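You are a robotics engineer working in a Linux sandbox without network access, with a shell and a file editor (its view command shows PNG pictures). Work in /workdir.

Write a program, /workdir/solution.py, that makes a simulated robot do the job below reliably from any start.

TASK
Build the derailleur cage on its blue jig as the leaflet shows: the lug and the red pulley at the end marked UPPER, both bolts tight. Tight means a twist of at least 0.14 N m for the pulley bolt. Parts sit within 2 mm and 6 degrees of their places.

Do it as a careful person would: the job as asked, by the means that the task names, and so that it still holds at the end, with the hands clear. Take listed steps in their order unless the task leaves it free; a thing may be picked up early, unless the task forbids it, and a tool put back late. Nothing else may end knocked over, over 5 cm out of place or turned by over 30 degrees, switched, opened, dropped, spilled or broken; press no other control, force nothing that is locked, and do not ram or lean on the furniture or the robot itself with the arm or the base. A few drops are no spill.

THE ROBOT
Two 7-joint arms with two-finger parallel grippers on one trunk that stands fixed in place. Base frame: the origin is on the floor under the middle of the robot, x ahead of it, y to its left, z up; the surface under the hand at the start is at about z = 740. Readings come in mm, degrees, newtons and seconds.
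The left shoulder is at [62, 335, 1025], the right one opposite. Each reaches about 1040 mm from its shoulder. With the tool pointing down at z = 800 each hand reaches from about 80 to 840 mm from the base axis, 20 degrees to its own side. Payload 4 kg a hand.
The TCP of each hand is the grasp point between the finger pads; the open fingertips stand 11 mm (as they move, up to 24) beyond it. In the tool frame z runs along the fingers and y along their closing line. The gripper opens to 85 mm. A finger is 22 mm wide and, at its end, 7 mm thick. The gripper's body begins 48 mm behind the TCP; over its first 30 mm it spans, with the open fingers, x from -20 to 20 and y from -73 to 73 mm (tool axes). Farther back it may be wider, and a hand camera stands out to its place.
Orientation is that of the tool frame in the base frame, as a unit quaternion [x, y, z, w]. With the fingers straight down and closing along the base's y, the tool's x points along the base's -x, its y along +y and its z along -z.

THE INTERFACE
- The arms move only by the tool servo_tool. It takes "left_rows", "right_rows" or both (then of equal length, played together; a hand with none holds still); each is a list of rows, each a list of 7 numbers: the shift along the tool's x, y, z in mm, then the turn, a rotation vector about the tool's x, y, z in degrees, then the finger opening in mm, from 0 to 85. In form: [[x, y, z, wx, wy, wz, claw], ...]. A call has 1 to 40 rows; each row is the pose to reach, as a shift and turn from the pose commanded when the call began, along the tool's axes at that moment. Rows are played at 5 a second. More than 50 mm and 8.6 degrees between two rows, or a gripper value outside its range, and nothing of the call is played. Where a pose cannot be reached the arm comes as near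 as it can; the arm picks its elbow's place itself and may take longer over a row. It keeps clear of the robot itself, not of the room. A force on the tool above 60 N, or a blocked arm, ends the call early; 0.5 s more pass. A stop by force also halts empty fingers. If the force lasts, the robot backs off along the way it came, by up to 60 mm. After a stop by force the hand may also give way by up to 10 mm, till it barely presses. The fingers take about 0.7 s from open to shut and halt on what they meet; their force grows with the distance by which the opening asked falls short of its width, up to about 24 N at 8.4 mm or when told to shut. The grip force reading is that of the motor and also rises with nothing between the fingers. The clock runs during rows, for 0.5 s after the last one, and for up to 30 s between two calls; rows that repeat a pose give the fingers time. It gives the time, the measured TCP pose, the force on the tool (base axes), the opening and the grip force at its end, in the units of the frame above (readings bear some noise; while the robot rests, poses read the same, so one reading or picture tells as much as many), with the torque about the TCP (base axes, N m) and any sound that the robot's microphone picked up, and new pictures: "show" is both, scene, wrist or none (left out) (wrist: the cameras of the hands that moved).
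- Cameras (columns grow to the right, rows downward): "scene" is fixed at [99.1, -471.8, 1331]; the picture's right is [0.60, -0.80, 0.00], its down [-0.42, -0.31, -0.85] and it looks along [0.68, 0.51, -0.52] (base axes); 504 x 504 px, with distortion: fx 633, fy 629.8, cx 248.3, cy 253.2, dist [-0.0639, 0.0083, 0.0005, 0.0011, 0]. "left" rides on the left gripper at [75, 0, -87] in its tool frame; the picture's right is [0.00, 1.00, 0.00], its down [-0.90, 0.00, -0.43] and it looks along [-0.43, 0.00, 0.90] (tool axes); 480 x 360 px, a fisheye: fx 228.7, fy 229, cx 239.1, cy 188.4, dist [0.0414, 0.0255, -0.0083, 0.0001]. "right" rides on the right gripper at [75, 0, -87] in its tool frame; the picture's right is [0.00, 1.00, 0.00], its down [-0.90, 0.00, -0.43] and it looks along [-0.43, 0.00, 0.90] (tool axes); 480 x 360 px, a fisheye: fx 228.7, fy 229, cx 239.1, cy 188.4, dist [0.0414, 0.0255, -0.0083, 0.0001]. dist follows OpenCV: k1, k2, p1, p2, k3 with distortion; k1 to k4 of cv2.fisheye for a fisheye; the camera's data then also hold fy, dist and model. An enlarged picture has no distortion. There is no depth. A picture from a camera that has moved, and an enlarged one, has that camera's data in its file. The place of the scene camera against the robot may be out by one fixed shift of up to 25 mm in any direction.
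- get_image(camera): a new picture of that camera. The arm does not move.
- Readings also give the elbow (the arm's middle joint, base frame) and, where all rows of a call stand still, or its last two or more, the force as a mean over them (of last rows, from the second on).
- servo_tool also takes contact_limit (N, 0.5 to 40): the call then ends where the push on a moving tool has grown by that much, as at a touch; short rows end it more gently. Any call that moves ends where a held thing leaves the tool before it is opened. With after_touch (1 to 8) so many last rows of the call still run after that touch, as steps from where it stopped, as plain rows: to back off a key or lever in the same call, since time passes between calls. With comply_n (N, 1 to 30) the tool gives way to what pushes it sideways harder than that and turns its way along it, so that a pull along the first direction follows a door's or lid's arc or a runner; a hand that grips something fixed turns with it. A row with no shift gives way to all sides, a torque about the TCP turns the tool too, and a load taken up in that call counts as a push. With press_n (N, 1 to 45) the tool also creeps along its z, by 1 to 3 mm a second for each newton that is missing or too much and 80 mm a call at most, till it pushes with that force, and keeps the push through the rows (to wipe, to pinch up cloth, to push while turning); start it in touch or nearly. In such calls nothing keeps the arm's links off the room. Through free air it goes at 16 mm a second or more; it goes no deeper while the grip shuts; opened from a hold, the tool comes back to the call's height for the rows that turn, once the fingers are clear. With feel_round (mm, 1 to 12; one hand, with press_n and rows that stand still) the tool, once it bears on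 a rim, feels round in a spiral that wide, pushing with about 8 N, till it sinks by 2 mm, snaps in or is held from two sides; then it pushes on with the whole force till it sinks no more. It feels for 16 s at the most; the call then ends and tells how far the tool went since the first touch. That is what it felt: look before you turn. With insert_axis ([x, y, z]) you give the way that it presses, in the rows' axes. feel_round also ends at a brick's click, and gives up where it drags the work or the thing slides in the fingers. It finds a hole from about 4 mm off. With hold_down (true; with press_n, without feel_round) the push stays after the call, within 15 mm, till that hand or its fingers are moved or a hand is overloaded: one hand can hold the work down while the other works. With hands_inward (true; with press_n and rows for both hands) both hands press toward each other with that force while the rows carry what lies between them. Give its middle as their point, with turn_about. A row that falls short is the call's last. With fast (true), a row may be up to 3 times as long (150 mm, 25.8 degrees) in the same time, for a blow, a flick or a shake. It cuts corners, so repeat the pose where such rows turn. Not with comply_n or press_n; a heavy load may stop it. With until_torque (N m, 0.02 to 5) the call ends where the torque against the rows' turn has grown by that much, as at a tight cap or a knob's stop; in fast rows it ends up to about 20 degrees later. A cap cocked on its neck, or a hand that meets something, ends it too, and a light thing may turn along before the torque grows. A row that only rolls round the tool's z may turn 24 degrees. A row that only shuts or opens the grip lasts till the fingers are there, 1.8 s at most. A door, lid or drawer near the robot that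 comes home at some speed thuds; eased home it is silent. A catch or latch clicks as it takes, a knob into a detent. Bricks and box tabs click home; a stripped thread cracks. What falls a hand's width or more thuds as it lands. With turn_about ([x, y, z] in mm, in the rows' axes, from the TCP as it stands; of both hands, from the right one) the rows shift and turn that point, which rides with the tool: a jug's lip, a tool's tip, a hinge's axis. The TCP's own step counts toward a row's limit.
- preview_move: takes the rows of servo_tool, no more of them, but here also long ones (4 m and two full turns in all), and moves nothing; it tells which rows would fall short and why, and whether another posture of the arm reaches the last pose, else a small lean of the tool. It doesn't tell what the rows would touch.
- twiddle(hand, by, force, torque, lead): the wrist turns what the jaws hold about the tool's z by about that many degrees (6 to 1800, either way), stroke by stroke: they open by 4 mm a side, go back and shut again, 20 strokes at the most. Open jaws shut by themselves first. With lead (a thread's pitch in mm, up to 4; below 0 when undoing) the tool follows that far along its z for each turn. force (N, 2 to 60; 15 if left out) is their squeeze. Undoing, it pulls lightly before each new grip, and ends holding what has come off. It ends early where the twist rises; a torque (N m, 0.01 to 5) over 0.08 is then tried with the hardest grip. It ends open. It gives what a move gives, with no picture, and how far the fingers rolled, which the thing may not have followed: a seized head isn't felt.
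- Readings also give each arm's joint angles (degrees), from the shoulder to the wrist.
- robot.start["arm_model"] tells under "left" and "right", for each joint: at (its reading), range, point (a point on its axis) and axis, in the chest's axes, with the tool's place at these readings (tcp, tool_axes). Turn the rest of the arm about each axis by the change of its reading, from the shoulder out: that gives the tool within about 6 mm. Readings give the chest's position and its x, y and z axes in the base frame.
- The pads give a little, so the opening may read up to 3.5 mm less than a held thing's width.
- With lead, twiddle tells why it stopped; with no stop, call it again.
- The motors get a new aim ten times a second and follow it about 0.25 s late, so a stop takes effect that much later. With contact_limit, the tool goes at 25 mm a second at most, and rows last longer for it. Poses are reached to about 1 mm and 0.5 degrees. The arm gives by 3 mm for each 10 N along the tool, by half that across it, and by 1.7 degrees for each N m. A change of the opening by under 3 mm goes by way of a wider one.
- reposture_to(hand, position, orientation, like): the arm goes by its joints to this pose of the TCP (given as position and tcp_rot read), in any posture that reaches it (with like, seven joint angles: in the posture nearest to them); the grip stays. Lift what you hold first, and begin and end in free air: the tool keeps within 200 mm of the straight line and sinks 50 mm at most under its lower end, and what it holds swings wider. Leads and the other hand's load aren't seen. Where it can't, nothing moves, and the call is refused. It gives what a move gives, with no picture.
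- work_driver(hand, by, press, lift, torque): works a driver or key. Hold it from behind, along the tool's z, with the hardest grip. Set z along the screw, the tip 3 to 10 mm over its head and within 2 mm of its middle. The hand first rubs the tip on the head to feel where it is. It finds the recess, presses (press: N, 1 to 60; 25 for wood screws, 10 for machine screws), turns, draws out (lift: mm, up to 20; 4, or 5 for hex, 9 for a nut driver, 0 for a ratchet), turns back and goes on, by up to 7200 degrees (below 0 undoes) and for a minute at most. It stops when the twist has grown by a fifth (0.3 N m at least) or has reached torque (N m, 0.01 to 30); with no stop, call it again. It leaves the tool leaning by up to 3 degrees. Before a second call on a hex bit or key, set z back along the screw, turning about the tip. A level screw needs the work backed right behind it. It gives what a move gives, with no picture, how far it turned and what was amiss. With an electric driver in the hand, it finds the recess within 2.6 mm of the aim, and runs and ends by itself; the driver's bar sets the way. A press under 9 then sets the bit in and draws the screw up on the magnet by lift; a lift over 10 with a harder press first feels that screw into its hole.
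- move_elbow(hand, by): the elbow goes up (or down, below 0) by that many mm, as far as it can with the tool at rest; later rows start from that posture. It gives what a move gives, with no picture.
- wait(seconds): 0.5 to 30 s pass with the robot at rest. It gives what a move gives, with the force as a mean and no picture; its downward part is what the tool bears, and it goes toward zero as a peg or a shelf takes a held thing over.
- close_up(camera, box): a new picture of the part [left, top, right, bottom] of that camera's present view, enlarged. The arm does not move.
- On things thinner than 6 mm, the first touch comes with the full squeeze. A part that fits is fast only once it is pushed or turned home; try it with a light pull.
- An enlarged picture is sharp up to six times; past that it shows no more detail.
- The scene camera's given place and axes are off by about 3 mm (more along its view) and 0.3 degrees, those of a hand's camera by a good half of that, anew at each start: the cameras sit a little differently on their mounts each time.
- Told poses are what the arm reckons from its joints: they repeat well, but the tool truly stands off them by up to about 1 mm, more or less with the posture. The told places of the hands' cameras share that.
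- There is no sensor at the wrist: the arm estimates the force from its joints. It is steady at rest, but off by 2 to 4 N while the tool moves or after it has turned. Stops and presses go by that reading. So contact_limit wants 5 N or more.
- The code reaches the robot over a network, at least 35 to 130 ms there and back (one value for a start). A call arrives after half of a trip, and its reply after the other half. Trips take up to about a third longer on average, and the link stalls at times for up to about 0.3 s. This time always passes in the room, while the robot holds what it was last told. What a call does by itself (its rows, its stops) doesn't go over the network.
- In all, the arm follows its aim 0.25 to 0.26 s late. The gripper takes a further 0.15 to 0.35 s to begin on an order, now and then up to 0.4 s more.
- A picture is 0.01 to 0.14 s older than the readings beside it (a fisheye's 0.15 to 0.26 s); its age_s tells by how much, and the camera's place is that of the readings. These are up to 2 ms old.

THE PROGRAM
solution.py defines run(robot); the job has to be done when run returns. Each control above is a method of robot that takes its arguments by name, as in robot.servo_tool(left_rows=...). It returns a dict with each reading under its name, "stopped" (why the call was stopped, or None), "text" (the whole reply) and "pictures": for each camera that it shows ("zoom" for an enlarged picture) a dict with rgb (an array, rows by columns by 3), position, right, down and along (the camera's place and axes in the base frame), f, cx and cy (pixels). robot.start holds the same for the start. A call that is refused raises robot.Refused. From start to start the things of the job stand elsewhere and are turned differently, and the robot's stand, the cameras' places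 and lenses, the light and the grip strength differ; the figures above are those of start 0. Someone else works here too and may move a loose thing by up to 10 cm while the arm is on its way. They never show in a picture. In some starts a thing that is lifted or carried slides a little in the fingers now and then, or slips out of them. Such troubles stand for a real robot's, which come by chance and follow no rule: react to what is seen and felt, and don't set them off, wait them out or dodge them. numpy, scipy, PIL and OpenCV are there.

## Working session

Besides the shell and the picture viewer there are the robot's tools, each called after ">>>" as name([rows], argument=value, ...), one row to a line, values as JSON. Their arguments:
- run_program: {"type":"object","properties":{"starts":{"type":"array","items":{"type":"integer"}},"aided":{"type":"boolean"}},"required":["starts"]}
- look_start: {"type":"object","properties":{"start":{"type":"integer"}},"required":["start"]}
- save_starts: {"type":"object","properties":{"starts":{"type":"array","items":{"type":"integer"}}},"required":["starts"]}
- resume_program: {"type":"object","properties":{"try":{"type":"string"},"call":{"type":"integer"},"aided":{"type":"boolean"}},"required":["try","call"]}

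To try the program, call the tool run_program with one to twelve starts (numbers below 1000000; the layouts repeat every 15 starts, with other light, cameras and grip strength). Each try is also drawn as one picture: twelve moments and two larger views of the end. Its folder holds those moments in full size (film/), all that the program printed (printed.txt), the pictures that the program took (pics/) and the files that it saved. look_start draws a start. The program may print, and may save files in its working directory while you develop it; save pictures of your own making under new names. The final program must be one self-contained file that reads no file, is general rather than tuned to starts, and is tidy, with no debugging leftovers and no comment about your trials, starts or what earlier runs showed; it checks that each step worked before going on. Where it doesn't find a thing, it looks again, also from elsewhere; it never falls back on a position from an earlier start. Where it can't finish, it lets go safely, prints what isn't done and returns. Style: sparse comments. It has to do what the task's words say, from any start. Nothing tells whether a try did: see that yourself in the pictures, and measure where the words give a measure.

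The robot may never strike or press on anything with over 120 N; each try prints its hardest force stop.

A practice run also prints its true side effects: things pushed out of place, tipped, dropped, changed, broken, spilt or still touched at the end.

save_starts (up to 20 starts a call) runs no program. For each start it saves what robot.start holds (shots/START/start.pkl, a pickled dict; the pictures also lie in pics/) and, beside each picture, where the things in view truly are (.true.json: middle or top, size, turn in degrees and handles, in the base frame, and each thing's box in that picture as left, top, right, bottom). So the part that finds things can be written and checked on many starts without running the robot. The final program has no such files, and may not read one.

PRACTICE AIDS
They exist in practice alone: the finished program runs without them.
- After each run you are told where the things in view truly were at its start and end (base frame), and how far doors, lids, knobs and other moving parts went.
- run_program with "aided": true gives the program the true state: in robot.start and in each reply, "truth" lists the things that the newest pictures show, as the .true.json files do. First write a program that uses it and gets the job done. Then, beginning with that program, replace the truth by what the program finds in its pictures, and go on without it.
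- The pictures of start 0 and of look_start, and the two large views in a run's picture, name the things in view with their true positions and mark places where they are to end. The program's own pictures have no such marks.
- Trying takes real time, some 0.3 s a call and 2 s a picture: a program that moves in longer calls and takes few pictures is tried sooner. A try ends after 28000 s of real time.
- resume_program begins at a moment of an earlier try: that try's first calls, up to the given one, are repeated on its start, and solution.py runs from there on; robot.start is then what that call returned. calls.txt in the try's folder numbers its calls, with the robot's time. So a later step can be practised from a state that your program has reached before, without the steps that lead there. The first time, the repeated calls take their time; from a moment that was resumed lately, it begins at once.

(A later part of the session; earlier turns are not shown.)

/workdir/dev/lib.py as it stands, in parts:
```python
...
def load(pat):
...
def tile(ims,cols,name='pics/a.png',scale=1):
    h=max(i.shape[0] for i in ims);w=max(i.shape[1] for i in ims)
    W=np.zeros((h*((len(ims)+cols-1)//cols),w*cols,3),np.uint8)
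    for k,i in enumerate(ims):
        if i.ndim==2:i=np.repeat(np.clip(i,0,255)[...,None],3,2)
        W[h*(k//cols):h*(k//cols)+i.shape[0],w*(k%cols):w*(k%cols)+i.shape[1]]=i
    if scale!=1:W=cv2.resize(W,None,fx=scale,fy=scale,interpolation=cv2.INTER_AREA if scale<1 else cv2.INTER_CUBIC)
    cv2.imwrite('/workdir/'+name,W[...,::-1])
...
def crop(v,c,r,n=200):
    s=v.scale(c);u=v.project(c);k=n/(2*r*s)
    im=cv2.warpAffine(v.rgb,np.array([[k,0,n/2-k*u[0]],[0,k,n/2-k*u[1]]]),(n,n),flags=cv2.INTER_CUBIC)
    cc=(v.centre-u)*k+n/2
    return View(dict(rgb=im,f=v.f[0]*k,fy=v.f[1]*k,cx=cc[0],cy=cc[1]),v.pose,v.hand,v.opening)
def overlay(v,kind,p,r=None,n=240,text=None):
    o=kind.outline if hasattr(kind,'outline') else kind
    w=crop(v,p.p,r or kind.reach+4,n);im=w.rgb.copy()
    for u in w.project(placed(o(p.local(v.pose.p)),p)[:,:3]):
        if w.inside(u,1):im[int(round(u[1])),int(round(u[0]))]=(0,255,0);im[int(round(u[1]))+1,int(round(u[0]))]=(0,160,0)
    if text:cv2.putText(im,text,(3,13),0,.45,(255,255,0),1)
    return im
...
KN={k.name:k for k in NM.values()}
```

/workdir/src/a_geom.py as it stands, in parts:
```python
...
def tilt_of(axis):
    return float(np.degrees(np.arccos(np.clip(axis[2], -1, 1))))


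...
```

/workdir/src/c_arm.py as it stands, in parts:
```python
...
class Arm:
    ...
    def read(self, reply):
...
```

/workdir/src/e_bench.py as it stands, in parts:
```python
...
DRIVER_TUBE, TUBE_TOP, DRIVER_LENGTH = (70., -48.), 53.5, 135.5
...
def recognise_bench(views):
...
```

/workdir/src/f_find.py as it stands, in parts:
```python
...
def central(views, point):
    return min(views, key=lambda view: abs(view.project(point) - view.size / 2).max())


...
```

>>> run_program(starts=[10], aided=true)

```text
start 10: the program ran to its end; ended at 766 s after 444 calls; force stops 0; side effects: none; picture: runs/025_start10/film.png
truly, at the start (base frame, mm): outer cage plate middle [601.0, 314.0, 767.0], turned -90.0 degrees; inner cage plate middle [698.0, 314.0, 761.0], turned -87.0 degrees; upper pulley middle [658.0, -15.0, 762.0], turned -90.0 degrees; pulley bush middle [610.0, -15.0, 762.0], turned -90.0 degrees; dust shield middle [576.0, 2.0, 761.0], turned -90.0 degrees; dust shield middle [576.0, -74.0, 761.0], turned -90.0 degrees; lower pulley middle [658.0, -93.0, 762.0], turned -90.0 degrees; pulley bush middle [610.0, -95.0, 762.0], turned -90.0 degrees; dust shield middle [576.0, -36.0, 761.0], turned -90.0 degrees; dust shield middle [576.0, -112.0, 761.0], turned -89.0 degrees; pulley bolt middle [740.0, 66.0, 747.0], turned -81.0 degrees; pulley bolt middle [759.0, -34.0, 747.0], turned -26.0 degrees; nineteen tooth sprocket middle [578.0, -256.0, 788.0], turned 90.0 degrees; hex driver middle [718.0, -103.0, 815.0], turned -90.0 degrees; seventeen tooth sprocket middle [633.0, -256.0, 784.0], turned 90.0 degrees; twenty-five tooth sprocket middle [687.0, -257.0, 801.0], turned 90.0 degrees
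truly, at the end (base frame, mm): outer cage plate middle [641.0, 135.0, 781.0], turned -91.0 degrees; inner cage plate middle [638.0, 130.0, 787.0], turned -92.0 degrees; upper pulley middle [639.0, 176.0, 781.0], turned -17.0 degrees; pulley bush middle [639.0, 176.0, 781.0], turned -74.0 degrees; dust shield middle [639.0, 176.0, 778.0], turned -74.0 degrees; dust shield middle [639.0, 177.0, 785.0], turned -60.0 degrees; lower pulley middle [637.0, 85.0, 781.0], turned -71.0 degrees; pulley bush middle [637.0, 85.0, 781.0], turned -15.0 degrees; dust shield middle [637.0, 85.0, 778.0], turned -110.0 degrees; dust shield middle [637.0, 84.0, 785.0], turned -35.0 degrees; pulley bolt middle [639.0, 176.0, 792.0], turned -92.0 degrees; pulley bolt middle [759.0, -34.0, 747.0], turned -26.0 degrees; fifteen tooth sprocket middle [578.0, -372.0, 780.0], turned 90.0 degrees; nineteen tooth sprocket middle [578.0, -256.0, 788.0], turned 90.0 degrees; leaflet middle [886.0, 219.0, 873.0], turned -96.0 degrees; twenty-one tooth sprocket middle [633.0, -372.0, 793.0], turned 90.0 degrees
9 0.4
[436]   T hand bolt [639.0, 177.0, 803.0] err [ 0.5 -0.3  0.7] tilt 0 0 yaw 0 -92.0
[438] lowered 0 [ 0.05 -0.43 21.72] (20.5, 24.5, 20.3) [0.  0.  1.4] 8.0
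[444] inspect bolt [ 0.44 -0.61 -5.59] 180.0 0.63
[444]   T seated bolt [639.0, 176.0, 792.0] err [ 1.4 -0.2  2.9] tilt 180 0 yaw 0 -92.0
Trying again: the bolt at UPPER does not sit right.
STUCK the bolt at UPPER could not be fitted
.                                                                                                                                                                                                                                                                                                                                                                                                                                                                                                                                                                                                                                                                                                                                                                                                                                                                                                                                                                                                                                                                                                                                                                                                                                                                                                                                                                                                                                                                                                                                                                                                                                                                                                                                                                                                                                                                                                                                                                                                                                                                                                                                                                                    .
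```

```bash
cd /workdir; grep -v "T found\|   seen\|T pre\|gripped\|calibration" runs/025_start10/printed.txt | sed 's/  */ /g; s/\.0,/,/g' | cut -c1-135 | head -105
```

```text
[10] [639.47 131.72 740. ] 89.96 26
[37] ===== outer plate 13.35
[37] plan outer plate [598.64 309.69 761.5 ] True 0.98 left pick(-90, 10) drop(-90, 10) local[ 0. -0. -5.2] open 28 False
[41] inspect outer plate [ 3.99 -0.9 -0. ] 0.0 0.47
[41] plan outer plate [602.63 308.79 761.5 ] True 0.96 left pick(-96, 15) drop(-90, 15) local[ 0. 0. -4.3] open 28 False
[43] servo_tool stopped in row 7 (left hand): touch
[44] servo_tool stopped in row 3 (left hand): touch
Trying again: the fingers missed the outer plate.
[46] plan outer plate [602.63 308.79 761.5 ] True 0.75 left pick(-96, 15) drop(-90, 15) local[ 0. 0. -4.3] open 28 False
[50] inspect outer plate [-4.22 0. 0. ] 0.0 0.77
[50] plan outer plate [598.41 308.79 761.5 ] True 0.89 left pick(-90, 10) drop(-90, 10) local[-0. 0. -5.2] open 28 False
[58] measure [637.59 129.92 740. ] [-1.89 -1.8 0. ] 90.29 [0.62 0.63 0.56] 0.65
[60] in hand [-0.34 -0.08 19.64] [ 0.17 -0.08 0.84] 0.7 0.79
[60] T hand outer plate [640, 135, 803.0] err [-0.2 -0.5 -1. ] tilt 1 0 yaw 90 -90.0
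[62] lowered 0 [ 0.64 -0.25 0.37] (0, 7.5, 0) [ 3.5 -0.9 -0.8] 19.9
[68] inspect outer plate [ 5.65 -0.45 -0.46] 0.0 0.47
[68] T seated outer plate [641, 135, 781.0] err [ 5.7 -1.5 -0.5] tilt 0 0 yaw 84 -90.0
Trying again: the outer plate does not sit right.
[68] plan outer plate [643.24 129.46 775.04] True 2.17 left pick(-96, 0) drop(-90, 0) local[-0. -0. -0.6] open 28 True
[72] inspect outer plate [-5.07 -0.38 2.01] 0.0 0.58
[72] plan outer plate [638.17 129.08 777.05] True 0.93 left pick(-91, 10) drop(-90, 10) local[ 0. -0. -5.2] open 28 False
[80] measure [638.06 129.7 740. ] [-1.41 -2.02 0. ] 90.05 [0.62 0.6 0.55] 0.64
[82] in hand [-1.57 -0.15 21.89] [-1.5 -0.15 2.97] 0.83 0.79
[82] T hand outer plate [641, 136, 798.0] err [ 0.1 -0.8 1.3] tilt 1 2 yaw 90 -90.0
[84] lowered 0 [ 0.32 -0.28 1.63] (0, 7.5, 0) [-0.2 -0.4 2.2] 19.9
[90] inspect outer plate [ 0.28 -0.77 0.33] 0.0 0.79
[90] T seated outer plate [641, 134, 781.0] err [ 0.3 -0.7 0.3] tilt 0 0 yaw 90 -90.0
[90] ===== dust shield at UPPER 15.47
[90] plan dust shield [576.62 1.98 760.85] True 0.71 left pick(-30, 0) drop(-15, 0) local[ 0. -0. -2.8] open 28 False
[94] inspect dust shield [0.12 0.37 0. ] 0.0 0.87
[94] plan dust shield [576.74 2.34 760.85] True 0.41 left pick(-30, 0) drop(-15, 0) local[ 0. -0. -2.8] open 28 False
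[100] measure [639.13 176.27 788. ] [-0.38 -1.45 -0. ] 0.0 [1.] 1.0
[102] in hand [-0.27 -0.07 20.85] [-0.09 -0.07 -0. ] 0.27 0.74
[102] T hand dust shield [638, 176, 797.0] err [ 1.3 0.2 -0. ] tilt 0 2 yaw 15 -75.0
[104] servo_tool stopped in row 7 (left hand): touch
[104] lowered 0 [ 0.29 0.27 13.65] (2.35, 13.35, 5.5) [ 0.8 -0.9 0.6] 19.6
[107] in hand [-0.24 -0.03 20.85] [ 0.03 0.04 -0. ] 0.44 0.72
[107] T hand dust shield [639, 177, 793.0] err [ 0.7 -0.2 0.2] tilt 0 2 yaw 15 -75.0
[109] lowered 1 [-0.01 -0.34 5.75] (2.35, 13.35, 5.5) [0.8 0.8 0. ] 19.6
[115] inspect dust shield [-0.03 -0.02 -0.21] 0.0 0.87
[115] T seated dust shield [638, 176, 778.0] err [ 1.1 0.3 -0.4] tilt 0 0 yaw 0 -74.0
[115] ===== dust shield at LOWER 18.27
[115] plan dust shield [576.49 -36.17 760.85] True 0.63 left pick(-15, 0) drop(-30, 0) local[-0. 0. -2.8] open 28 False
[119] inspect dust shield [-0.11 -0.03 0. ] 0.0 0.86
[119] plan dust shield [576.38 -36.2 760.85] True 0.61 left pick(-15, 0) drop(-30, 0) local[-0. -0. -2.8] open 28 False
[125] measure [638.49 83.61 788. ] [-0.96 -2.11 -0. ] 0.0 [0.99] 1.0
[127] in hand [-0.52 -0.03 21.65] [-0.04 -0.03 -0. ] 0.2 0.71
[127] T hand dust shield [638, 84, 798.0] err [ 0.8 -0.7 -0.8] tilt 0 1 yaw -15 -105.0
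[129] lowered 0 [ 0.08 -0.03 5.35] (2.35, 13.35, 5.5) [-0.6 0.5 -0.3] 19.6
[135] inspect dust shield [ 0.26 -0.02 0.61] 0.0 0.78
[135] T seated dust shield [638, 84, 778.0] err [ 0.7 -0.4 0.5] tilt 0 0 yaw 0 -108.0
[135] ===== bush at UPPER 20.55
[135] plan bush [610.73 -15.09 762.5 ] True 0.51 left pick(-30, 10) drop(-15, 10) local[ 0. -0. -2.1] open 20 False
[139] inspect bush [ 0.06 -0.22 0. ] 0.0 0.95
[139] plan bush [610.79 -15.31 762.5 ] True 0.27 left pick(-30, 10) drop(-15, 10) local[-0. 0. -2.1] open 20 False
[145] measure [639.3 176.04 788. ] [-0.2 -1.68 -0. ] 0.0 [0.99] 1.0
[147] in hand [ 0.14 0. 22.15] [-0.31 0. -0.05] 0.22 0.58
[147] T hand bush [638, 176, 798.0] err [1. 0.4 0.8] tilt 0 1 yaw 15 -75.0
[149] lowered 0 [ 0.38 -0.02 7.8 ] (5.7, 15, 7.6) [-0.3 -0.2 -0.7] 11.9
[155] inspect bush [0.55 0.06 0.4 ] 0.0 0.75
[155] T seated bush [639, 176, 782.0] err [ 0.9 0.1 -0.4] tilt 0 1 yaw 0 -74.0
[155] ===== bush at LOWER 22.7
[155] plan bush [610.79 -95.52 762.5 ] True 0.93 left pick(-90, 10) drop(-15, 10) local[-4. 0. -2.8] open 20 False
[159] inspect bush [-1.36 -0.03 0. ] 0.0 0.95
[159] plan bush [609.43 -95.55 762.5 ] True 0.75 left pick(-90, 10) drop(-15, 10) local[-0. -0. -2.1] open 20 False
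[165] measure [638.22 84.21 788. ] [-1.22 -1.51 -0. ] 0.0 [0.98] 1.0
[167] in hand [-0.12 0.04 22.52] [-0.16 0.04 -0.03] 0.15 0.56
[167] T hand bush [638, 85, 798.0] err [ 0.5 -0.5 0.3] tilt 0 0 yaw 75 -15.0
[169] lowered 0 [ 0.36 -0.22 8.11] (5.7, 15, 7.6) [-1. -0.8 0.1] 11.9
[175] inspect bush [0.78 0.12 1.02] 0.0 0.75
[175] T seated bush [638, 85, 781.0] err [ 1. -0.7 1.2] tilt 0 0 yaw 0 -15.0
[175] ===== red pulley at UPPER 24.85
[175] plan red pulley [659.18 -14.43 762.5 ] True 0.67 left pick(-24, 10) drop(49, 10) local[ 0. -0. -6.] open 57.0 False
[179] inspect red pulley [-0.5 -0.9 0. ] 0.0 0.88
[179] plan red pulley [658.68 -15.33 762.5 ] True 0.45 left pick(-25, 10) drop(49, 10) local[-0. 0. -6.] open 57.0 False
[185] measure [639.66 177.15 788. ] [ 0.16 -0.57 -0. ] -0.0 [0.99] 1.0
[187] in hand [ 1.41 0.03 14.18] [ 0.95 0.03 -0.93] 0.42 0.86
[187] T hand red pulley [639, 177, 797.0] err [1.2 1.2 2.5] tilt 0 1 yaw 90 -16.0
[189] lowered 0 [0.46 0.13 7.66] (5.7, 10.7, 5.2) [-0.9 1.9 3.2] 48.6
[195] inspect red pulley [0.51 0.29 1.78] 0.0 0.91
[195] T seated red pulley [639, 177, 781.0] err [1.2 0.4 2. ] tilt 0 0 yaw 24 -16.0
[195] ===== purple pulley at LOWER 26.2
[195] plan purple pulley [659.16 -92.87 762.5 ] True 1.35 left pick(-62, 15) drop(-42, 15) local[ 0. -0. -5.3] open 65.0 False
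[199] inspect purple pulley [-1.28 -0.25 0. ] 0.0 0.86
[199] plan purple pulley [657.88 -93.11 762.5 ] True 0.88 left pick(-62, 15) drop(-42, 15) local[ 0. -0. -5.3] open 65.0 False
[205] measure [638.36 83.97 788. ] [-1.08 -1.75 -0. ] 0.0 [0.99] 1.0
[207] in hand [ 0.11 0.01 14.36] [0.41 0.01 0.24] 0.25 0.79
[207] T hand purple pulley [639, 84, 798.0] err [0.1 0.1 0.4] tilt 0 0 yaw 34 -70.0
[209] lowered 0 [ 0.38 -0.13 5.76] (5.7, 10.7, 5.2) [-0.4 0.2 2. ] 56.3
[215] inspect purple pulley [ 0.42 -0.22 1.13] 0.0 0.84
[215] T seated purple pulley [638, 84, 781.0] err [ 0.8 -0.3 1.3] tilt 0 0 yaw 6 -70.0
[215] ===== dust shield at UPPER 28.33
[215] plan dust shield [576.59 -74.24 760.85] True 0.85 left pick(-45, 0) drop(-15, 0) local[-0. 0. -2.8] open 28 False
[219] inspect dust shield [-0.73 0.08 0. ] 0.0 0.92
[219] plan dust shield [575.86 -74.15 760.85] True 0.54 left pick(-45, 0) drop(-15, 0) local[-0. 0. -2.8] open 28 False
[225] measure [639.62 176.21 788. ] [ 0.11 -1.51 -0. ] 0.0 [0.99] 1.0
[227] in hand [ 0.53 0.08 21.65] [0.38 0.08 0. ] 0.18 0.67
[227] T hand dust shield [640, 176, 797.0] err [ 0.8 -0.1 -0.6] tilt 0 1 yaw 30 -60.0
[229] lowered 0 [-0.03 0.24 9.15] (9, 13.35, 9.4) [ 0.8 -0.2 1.6] 19.9
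[235] inspect dust shield [0.6 0.19 1.43] 0.0 0.73
[235] T seated dust shield [639, 177, 785.0] err [ 1.2 -0.6 0.9] tilt 0 0 yaw 0 -60.0
[235] ===== dust shield at LOWER 30.52
[235] plan dust shield [ 576.07 -112.46 760.85] True 0.96 left pick(-15, 0) drop(45, 0) local[-0. 0. -2.8] open 28 False
[239] inspect dust shield [-0.23 -0.12 0. ] 0.0 0.9
[239] plan dust shield [ 575.84 -112.58 760.85] True 0.95 left pick(-15, 0) drop(45, 0) local[ 0. -0. -2.8] open 28 False
```

```bash
cd /workdir; cat > lg.sh <<'E'
#!/bin/bash
# lg.sh RUNGLOB PATTERN [FROM] [TO]
for f in runs/$1/printed.txt; do echo "## $f"; awk -v a=${3:-0} -v b=${4:-99999} '{if(match($0,/^\[[0-9]+\]/))n=substr($0,2,RLENGTH-2)+0; if(n>=a&&n<=b)print}' $f | grep -E "$2" | sed 's/  */ /g; s/\.0,/,/g; s/\[ /[/g; s/servo_tool //' | cut -c1-${W:-130}; done
E
chmod +x lg.sh; ./lg.sh 025_start10 "Trying|inspect|lowered|seated|T hand" 255 | head -50
```

```text
## runs/025_start10/printed.txt
[255] inspect dust shield [0.6 0.1 0.73] 0.0 0.94
[255] T seated dust shield [638, 85, 785.0] err [0.7 0.2 0.2] tilt 0 0 yaw 0 -32.0
[259] inspect inner plate [-1.15 -1.14 0. ] 0.0 0.93
[268] T hand inner plate [637, 130, 798.0] err [-0.2 0.5 -0.3] tilt 0 0 yaw 90 -90.0
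[270] lowered 0 [0.2 -0.09 11.34] (11.4, 14, 10.6) [-0.3 1.1 1.8] 19.9
[276] inspect inner plate [-0.41 0.22 0.18] 0.0 0.8
[276] T seated inner plate [637, 130, 787.0] err [0.3 0.4 0.1] tilt 0 0 yaw 90 -91.0
[280] inspect bolt [-0.59 -0.04 0.52] 180.0 0.64
[284] inspect bolt [-1.15 2.22 -0.52] 0.0 0.64
[288] inspect bolt [0.95 -2.23 2.38] 180.0 0.63
Trying again: the bolt looks different from each side.
[292] inspect bolt [-1.04 0.29 -0.29] 180.0 0.63
[298] inspect bolt [-1.31 0.12 0.29] 0.0 0.49
[303] inspect bolt [1.43 -0.62 -0.03] 180.0 0.58
Trying again: the bolt looks different from each side.
[307] inspect bolt [-0.17 -0.69 -2.38] 0.0 0.59
[311] inspect bolt [0.38 0.13 -0.08] 180.0 0.62
[315] inspect bolt [-0.86 -0.41 0.08] 0.0 0.54
Trying again: the bolt looks different from each side.
[319] inspect bolt [1.05 0.04 0.49] 180.0 0.63
[323] inspect bolt [-0.91 -0.06 -0.49] 0.0 0.54
[327] inspect bolt [0.7 0.25 0.74] 180.0 0.63
Trying again: the bolt looks different from each side.
[331] inspect bolt [-0.58 -0.26 -0.74] 0.0 0.54
[335] inspect bolt [0.61 0.23 -0.33] 180.0 0.63
[339] inspect bolt [-1.02 -0.67 0.33] 0.0 0.53
Trying again: the bolt looks different from each side.
[343] inspect bolt [1.21 0.79 -0. ] 180.0 0.64
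[348] inspect bolt [-1.13 2.36 0. ] 0.0 0.65
[352] inspect bolt [0.38 -1.84 1.36] 180.0 0.65
Trying again: the bolt looks different from each side.
[356] inspect bolt [-0.16 1.89 -1.36] 0.0 0.63
[360] inspect bolt [0.02 -1.59 0.72] 180.0 0.63
[364] inspect bolt [0.17 0.16 -0.72] 0.0 0.66
Trying again: the bolt looks different from each side.
[368] inspect bolt [-0.13 -0.36 0.03] 180.0 0.66
[372] inspect bolt [-0.07 1.99 -0.03] 0.0 0.64
[376] inspect bolt [0.06 -2.05 -0.33] 180.0 0.64
Trying again: the bolt looks different from each side.
[380] inspect bolt [-0.07 0.99 0.33] 0.0 0.64
[384] inspect bolt [-0.23 -0.75 -0.17] 180.0 0.65
[388] inspect bolt [0.43 1.47 0.17] 0.0 0.63
Trying again: the bolt looks different from each side.
[392] inspect bolt [-0.19 -1.56 0.27] 180.0 0.65
[396] inspect bolt [0.18 1.39 -0.27] 0.0 0.63
[400] inspect bolt [-0.03 -1.49 1.12] 180.0 0.65
Trying again: the bolt looks different from each side.
[404] inspect bolt [-0.25 1.54 -1.12] 0.0 0.65
[408] inspect bolt [0.24 -1.48 -0. ] 0.0 0.78
```

View /workdir/runs/025_start10/film.png

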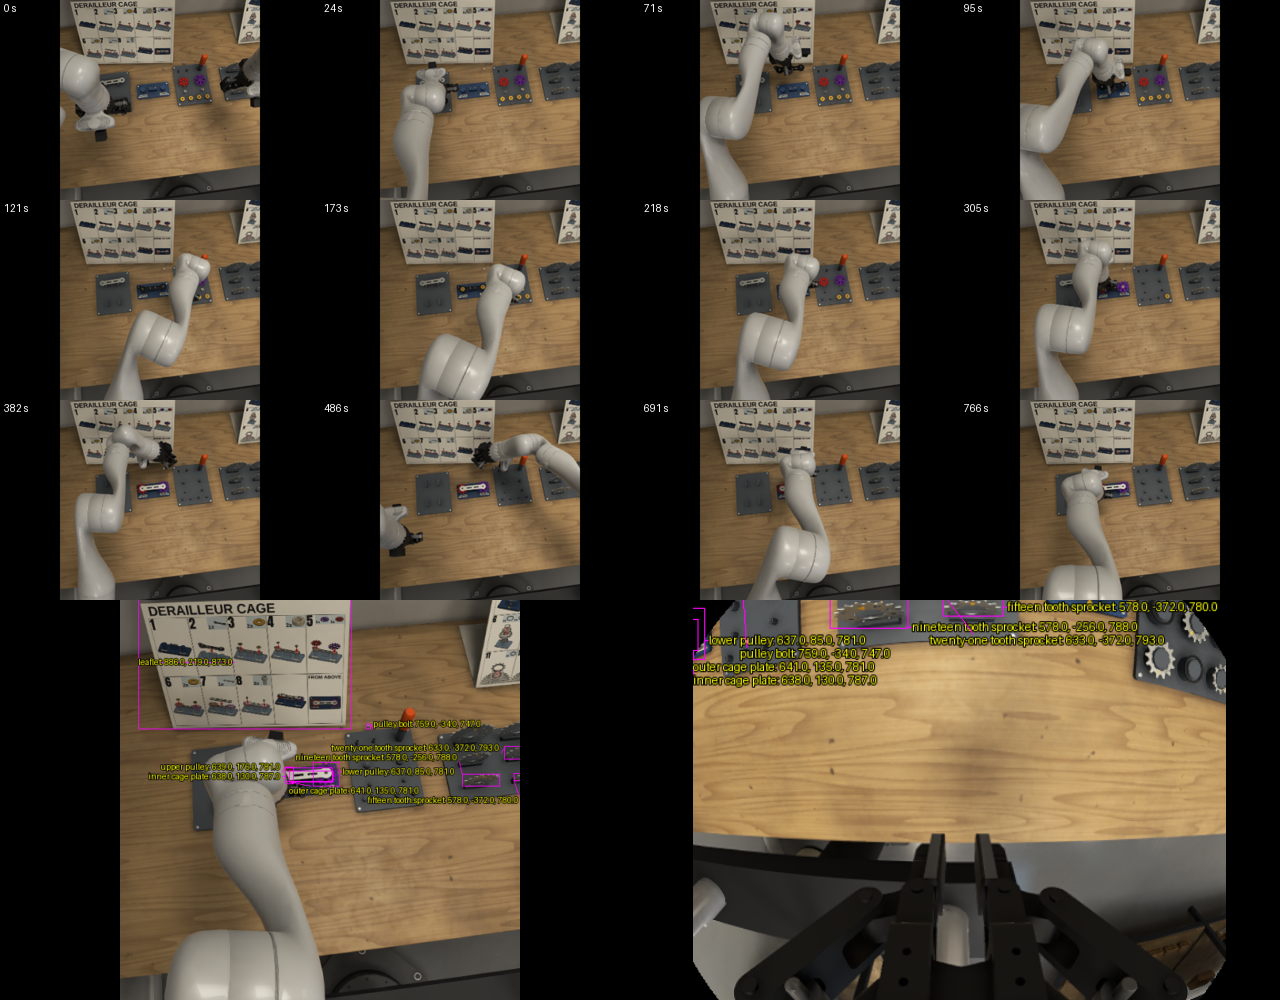

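```bash
cd /workdir; cat > dev/ov.py <<'E'
exec(open('dev/lib.py').read())
# ov.py RUN n1,n2,.. [size]
ims=[];N=int(os.environ.get('N',200))
for a in sys.argv[1:]:
    run,ns=a.split(':');ns=[int(x) for x in ns.split(',')]
    for d in load(run):
        if d['n'] in ns and 'fit' in d:
            k=KN.get(d.get('kind')) or globals()[d['outline']]
            for v in d['views']:ims.append(overlay(v,k,d['fit'],r=float(os.environ.get('R',0)) or (k.reach+4 if hasattr(k,'reach') else 12),n=N,text=f"{d['n']} {d.get('score',0):.2f} t{tilt_of(d['fit'].axis):.0f}"))
tile(ims,min(len(ims),1600//N))
E
python3 dev/ov.py 025_start10:280,284,288,298,303,408,436,444,147
```

```text
(no output)
```

View /workdir/pics/a.png

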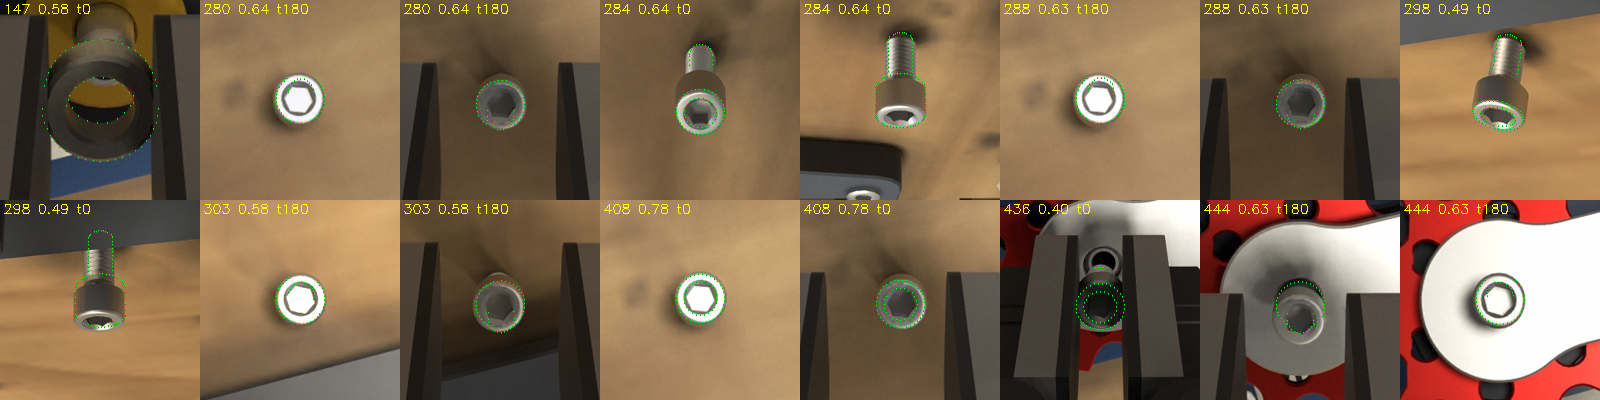

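```bash
cd /workdir; cat > /tmp/v.py <<'E'
exec(open('dev/lib.py').read())
ims=[]
for s in (0,8):
    S=load(f'024_start{s}');B=recognise_bench(S[0]['views']);p=B.parts_tray((*DRIVER_TUBE,TUBE_TOP))
    for st in [d for d in S if d['tag']=='survey'][1]['stations']:
        v=central(st[1:],p);ims.append(np.clip(crop(v,p,22,266).rgb*1.8,0,255).astype(np.uint8))
S=load('020_start10')
for d in S:
    if d['n'] in(12,15,19,41):ims.append(cv2.resize(d['views'][0].rgb,(266,266),interpolation=cv2.INTER_AREA))
for d in load('021_start10')+load('019_start10')[:4]:
    if len(ims)<12:ims.append(cv2.resize(d['views'][0].rgb,(266,266),interpolation=cv2.INTER_AREA))
tile(ims,6)
E
python3 /tmp/v.py
```

```text
(no output)
```

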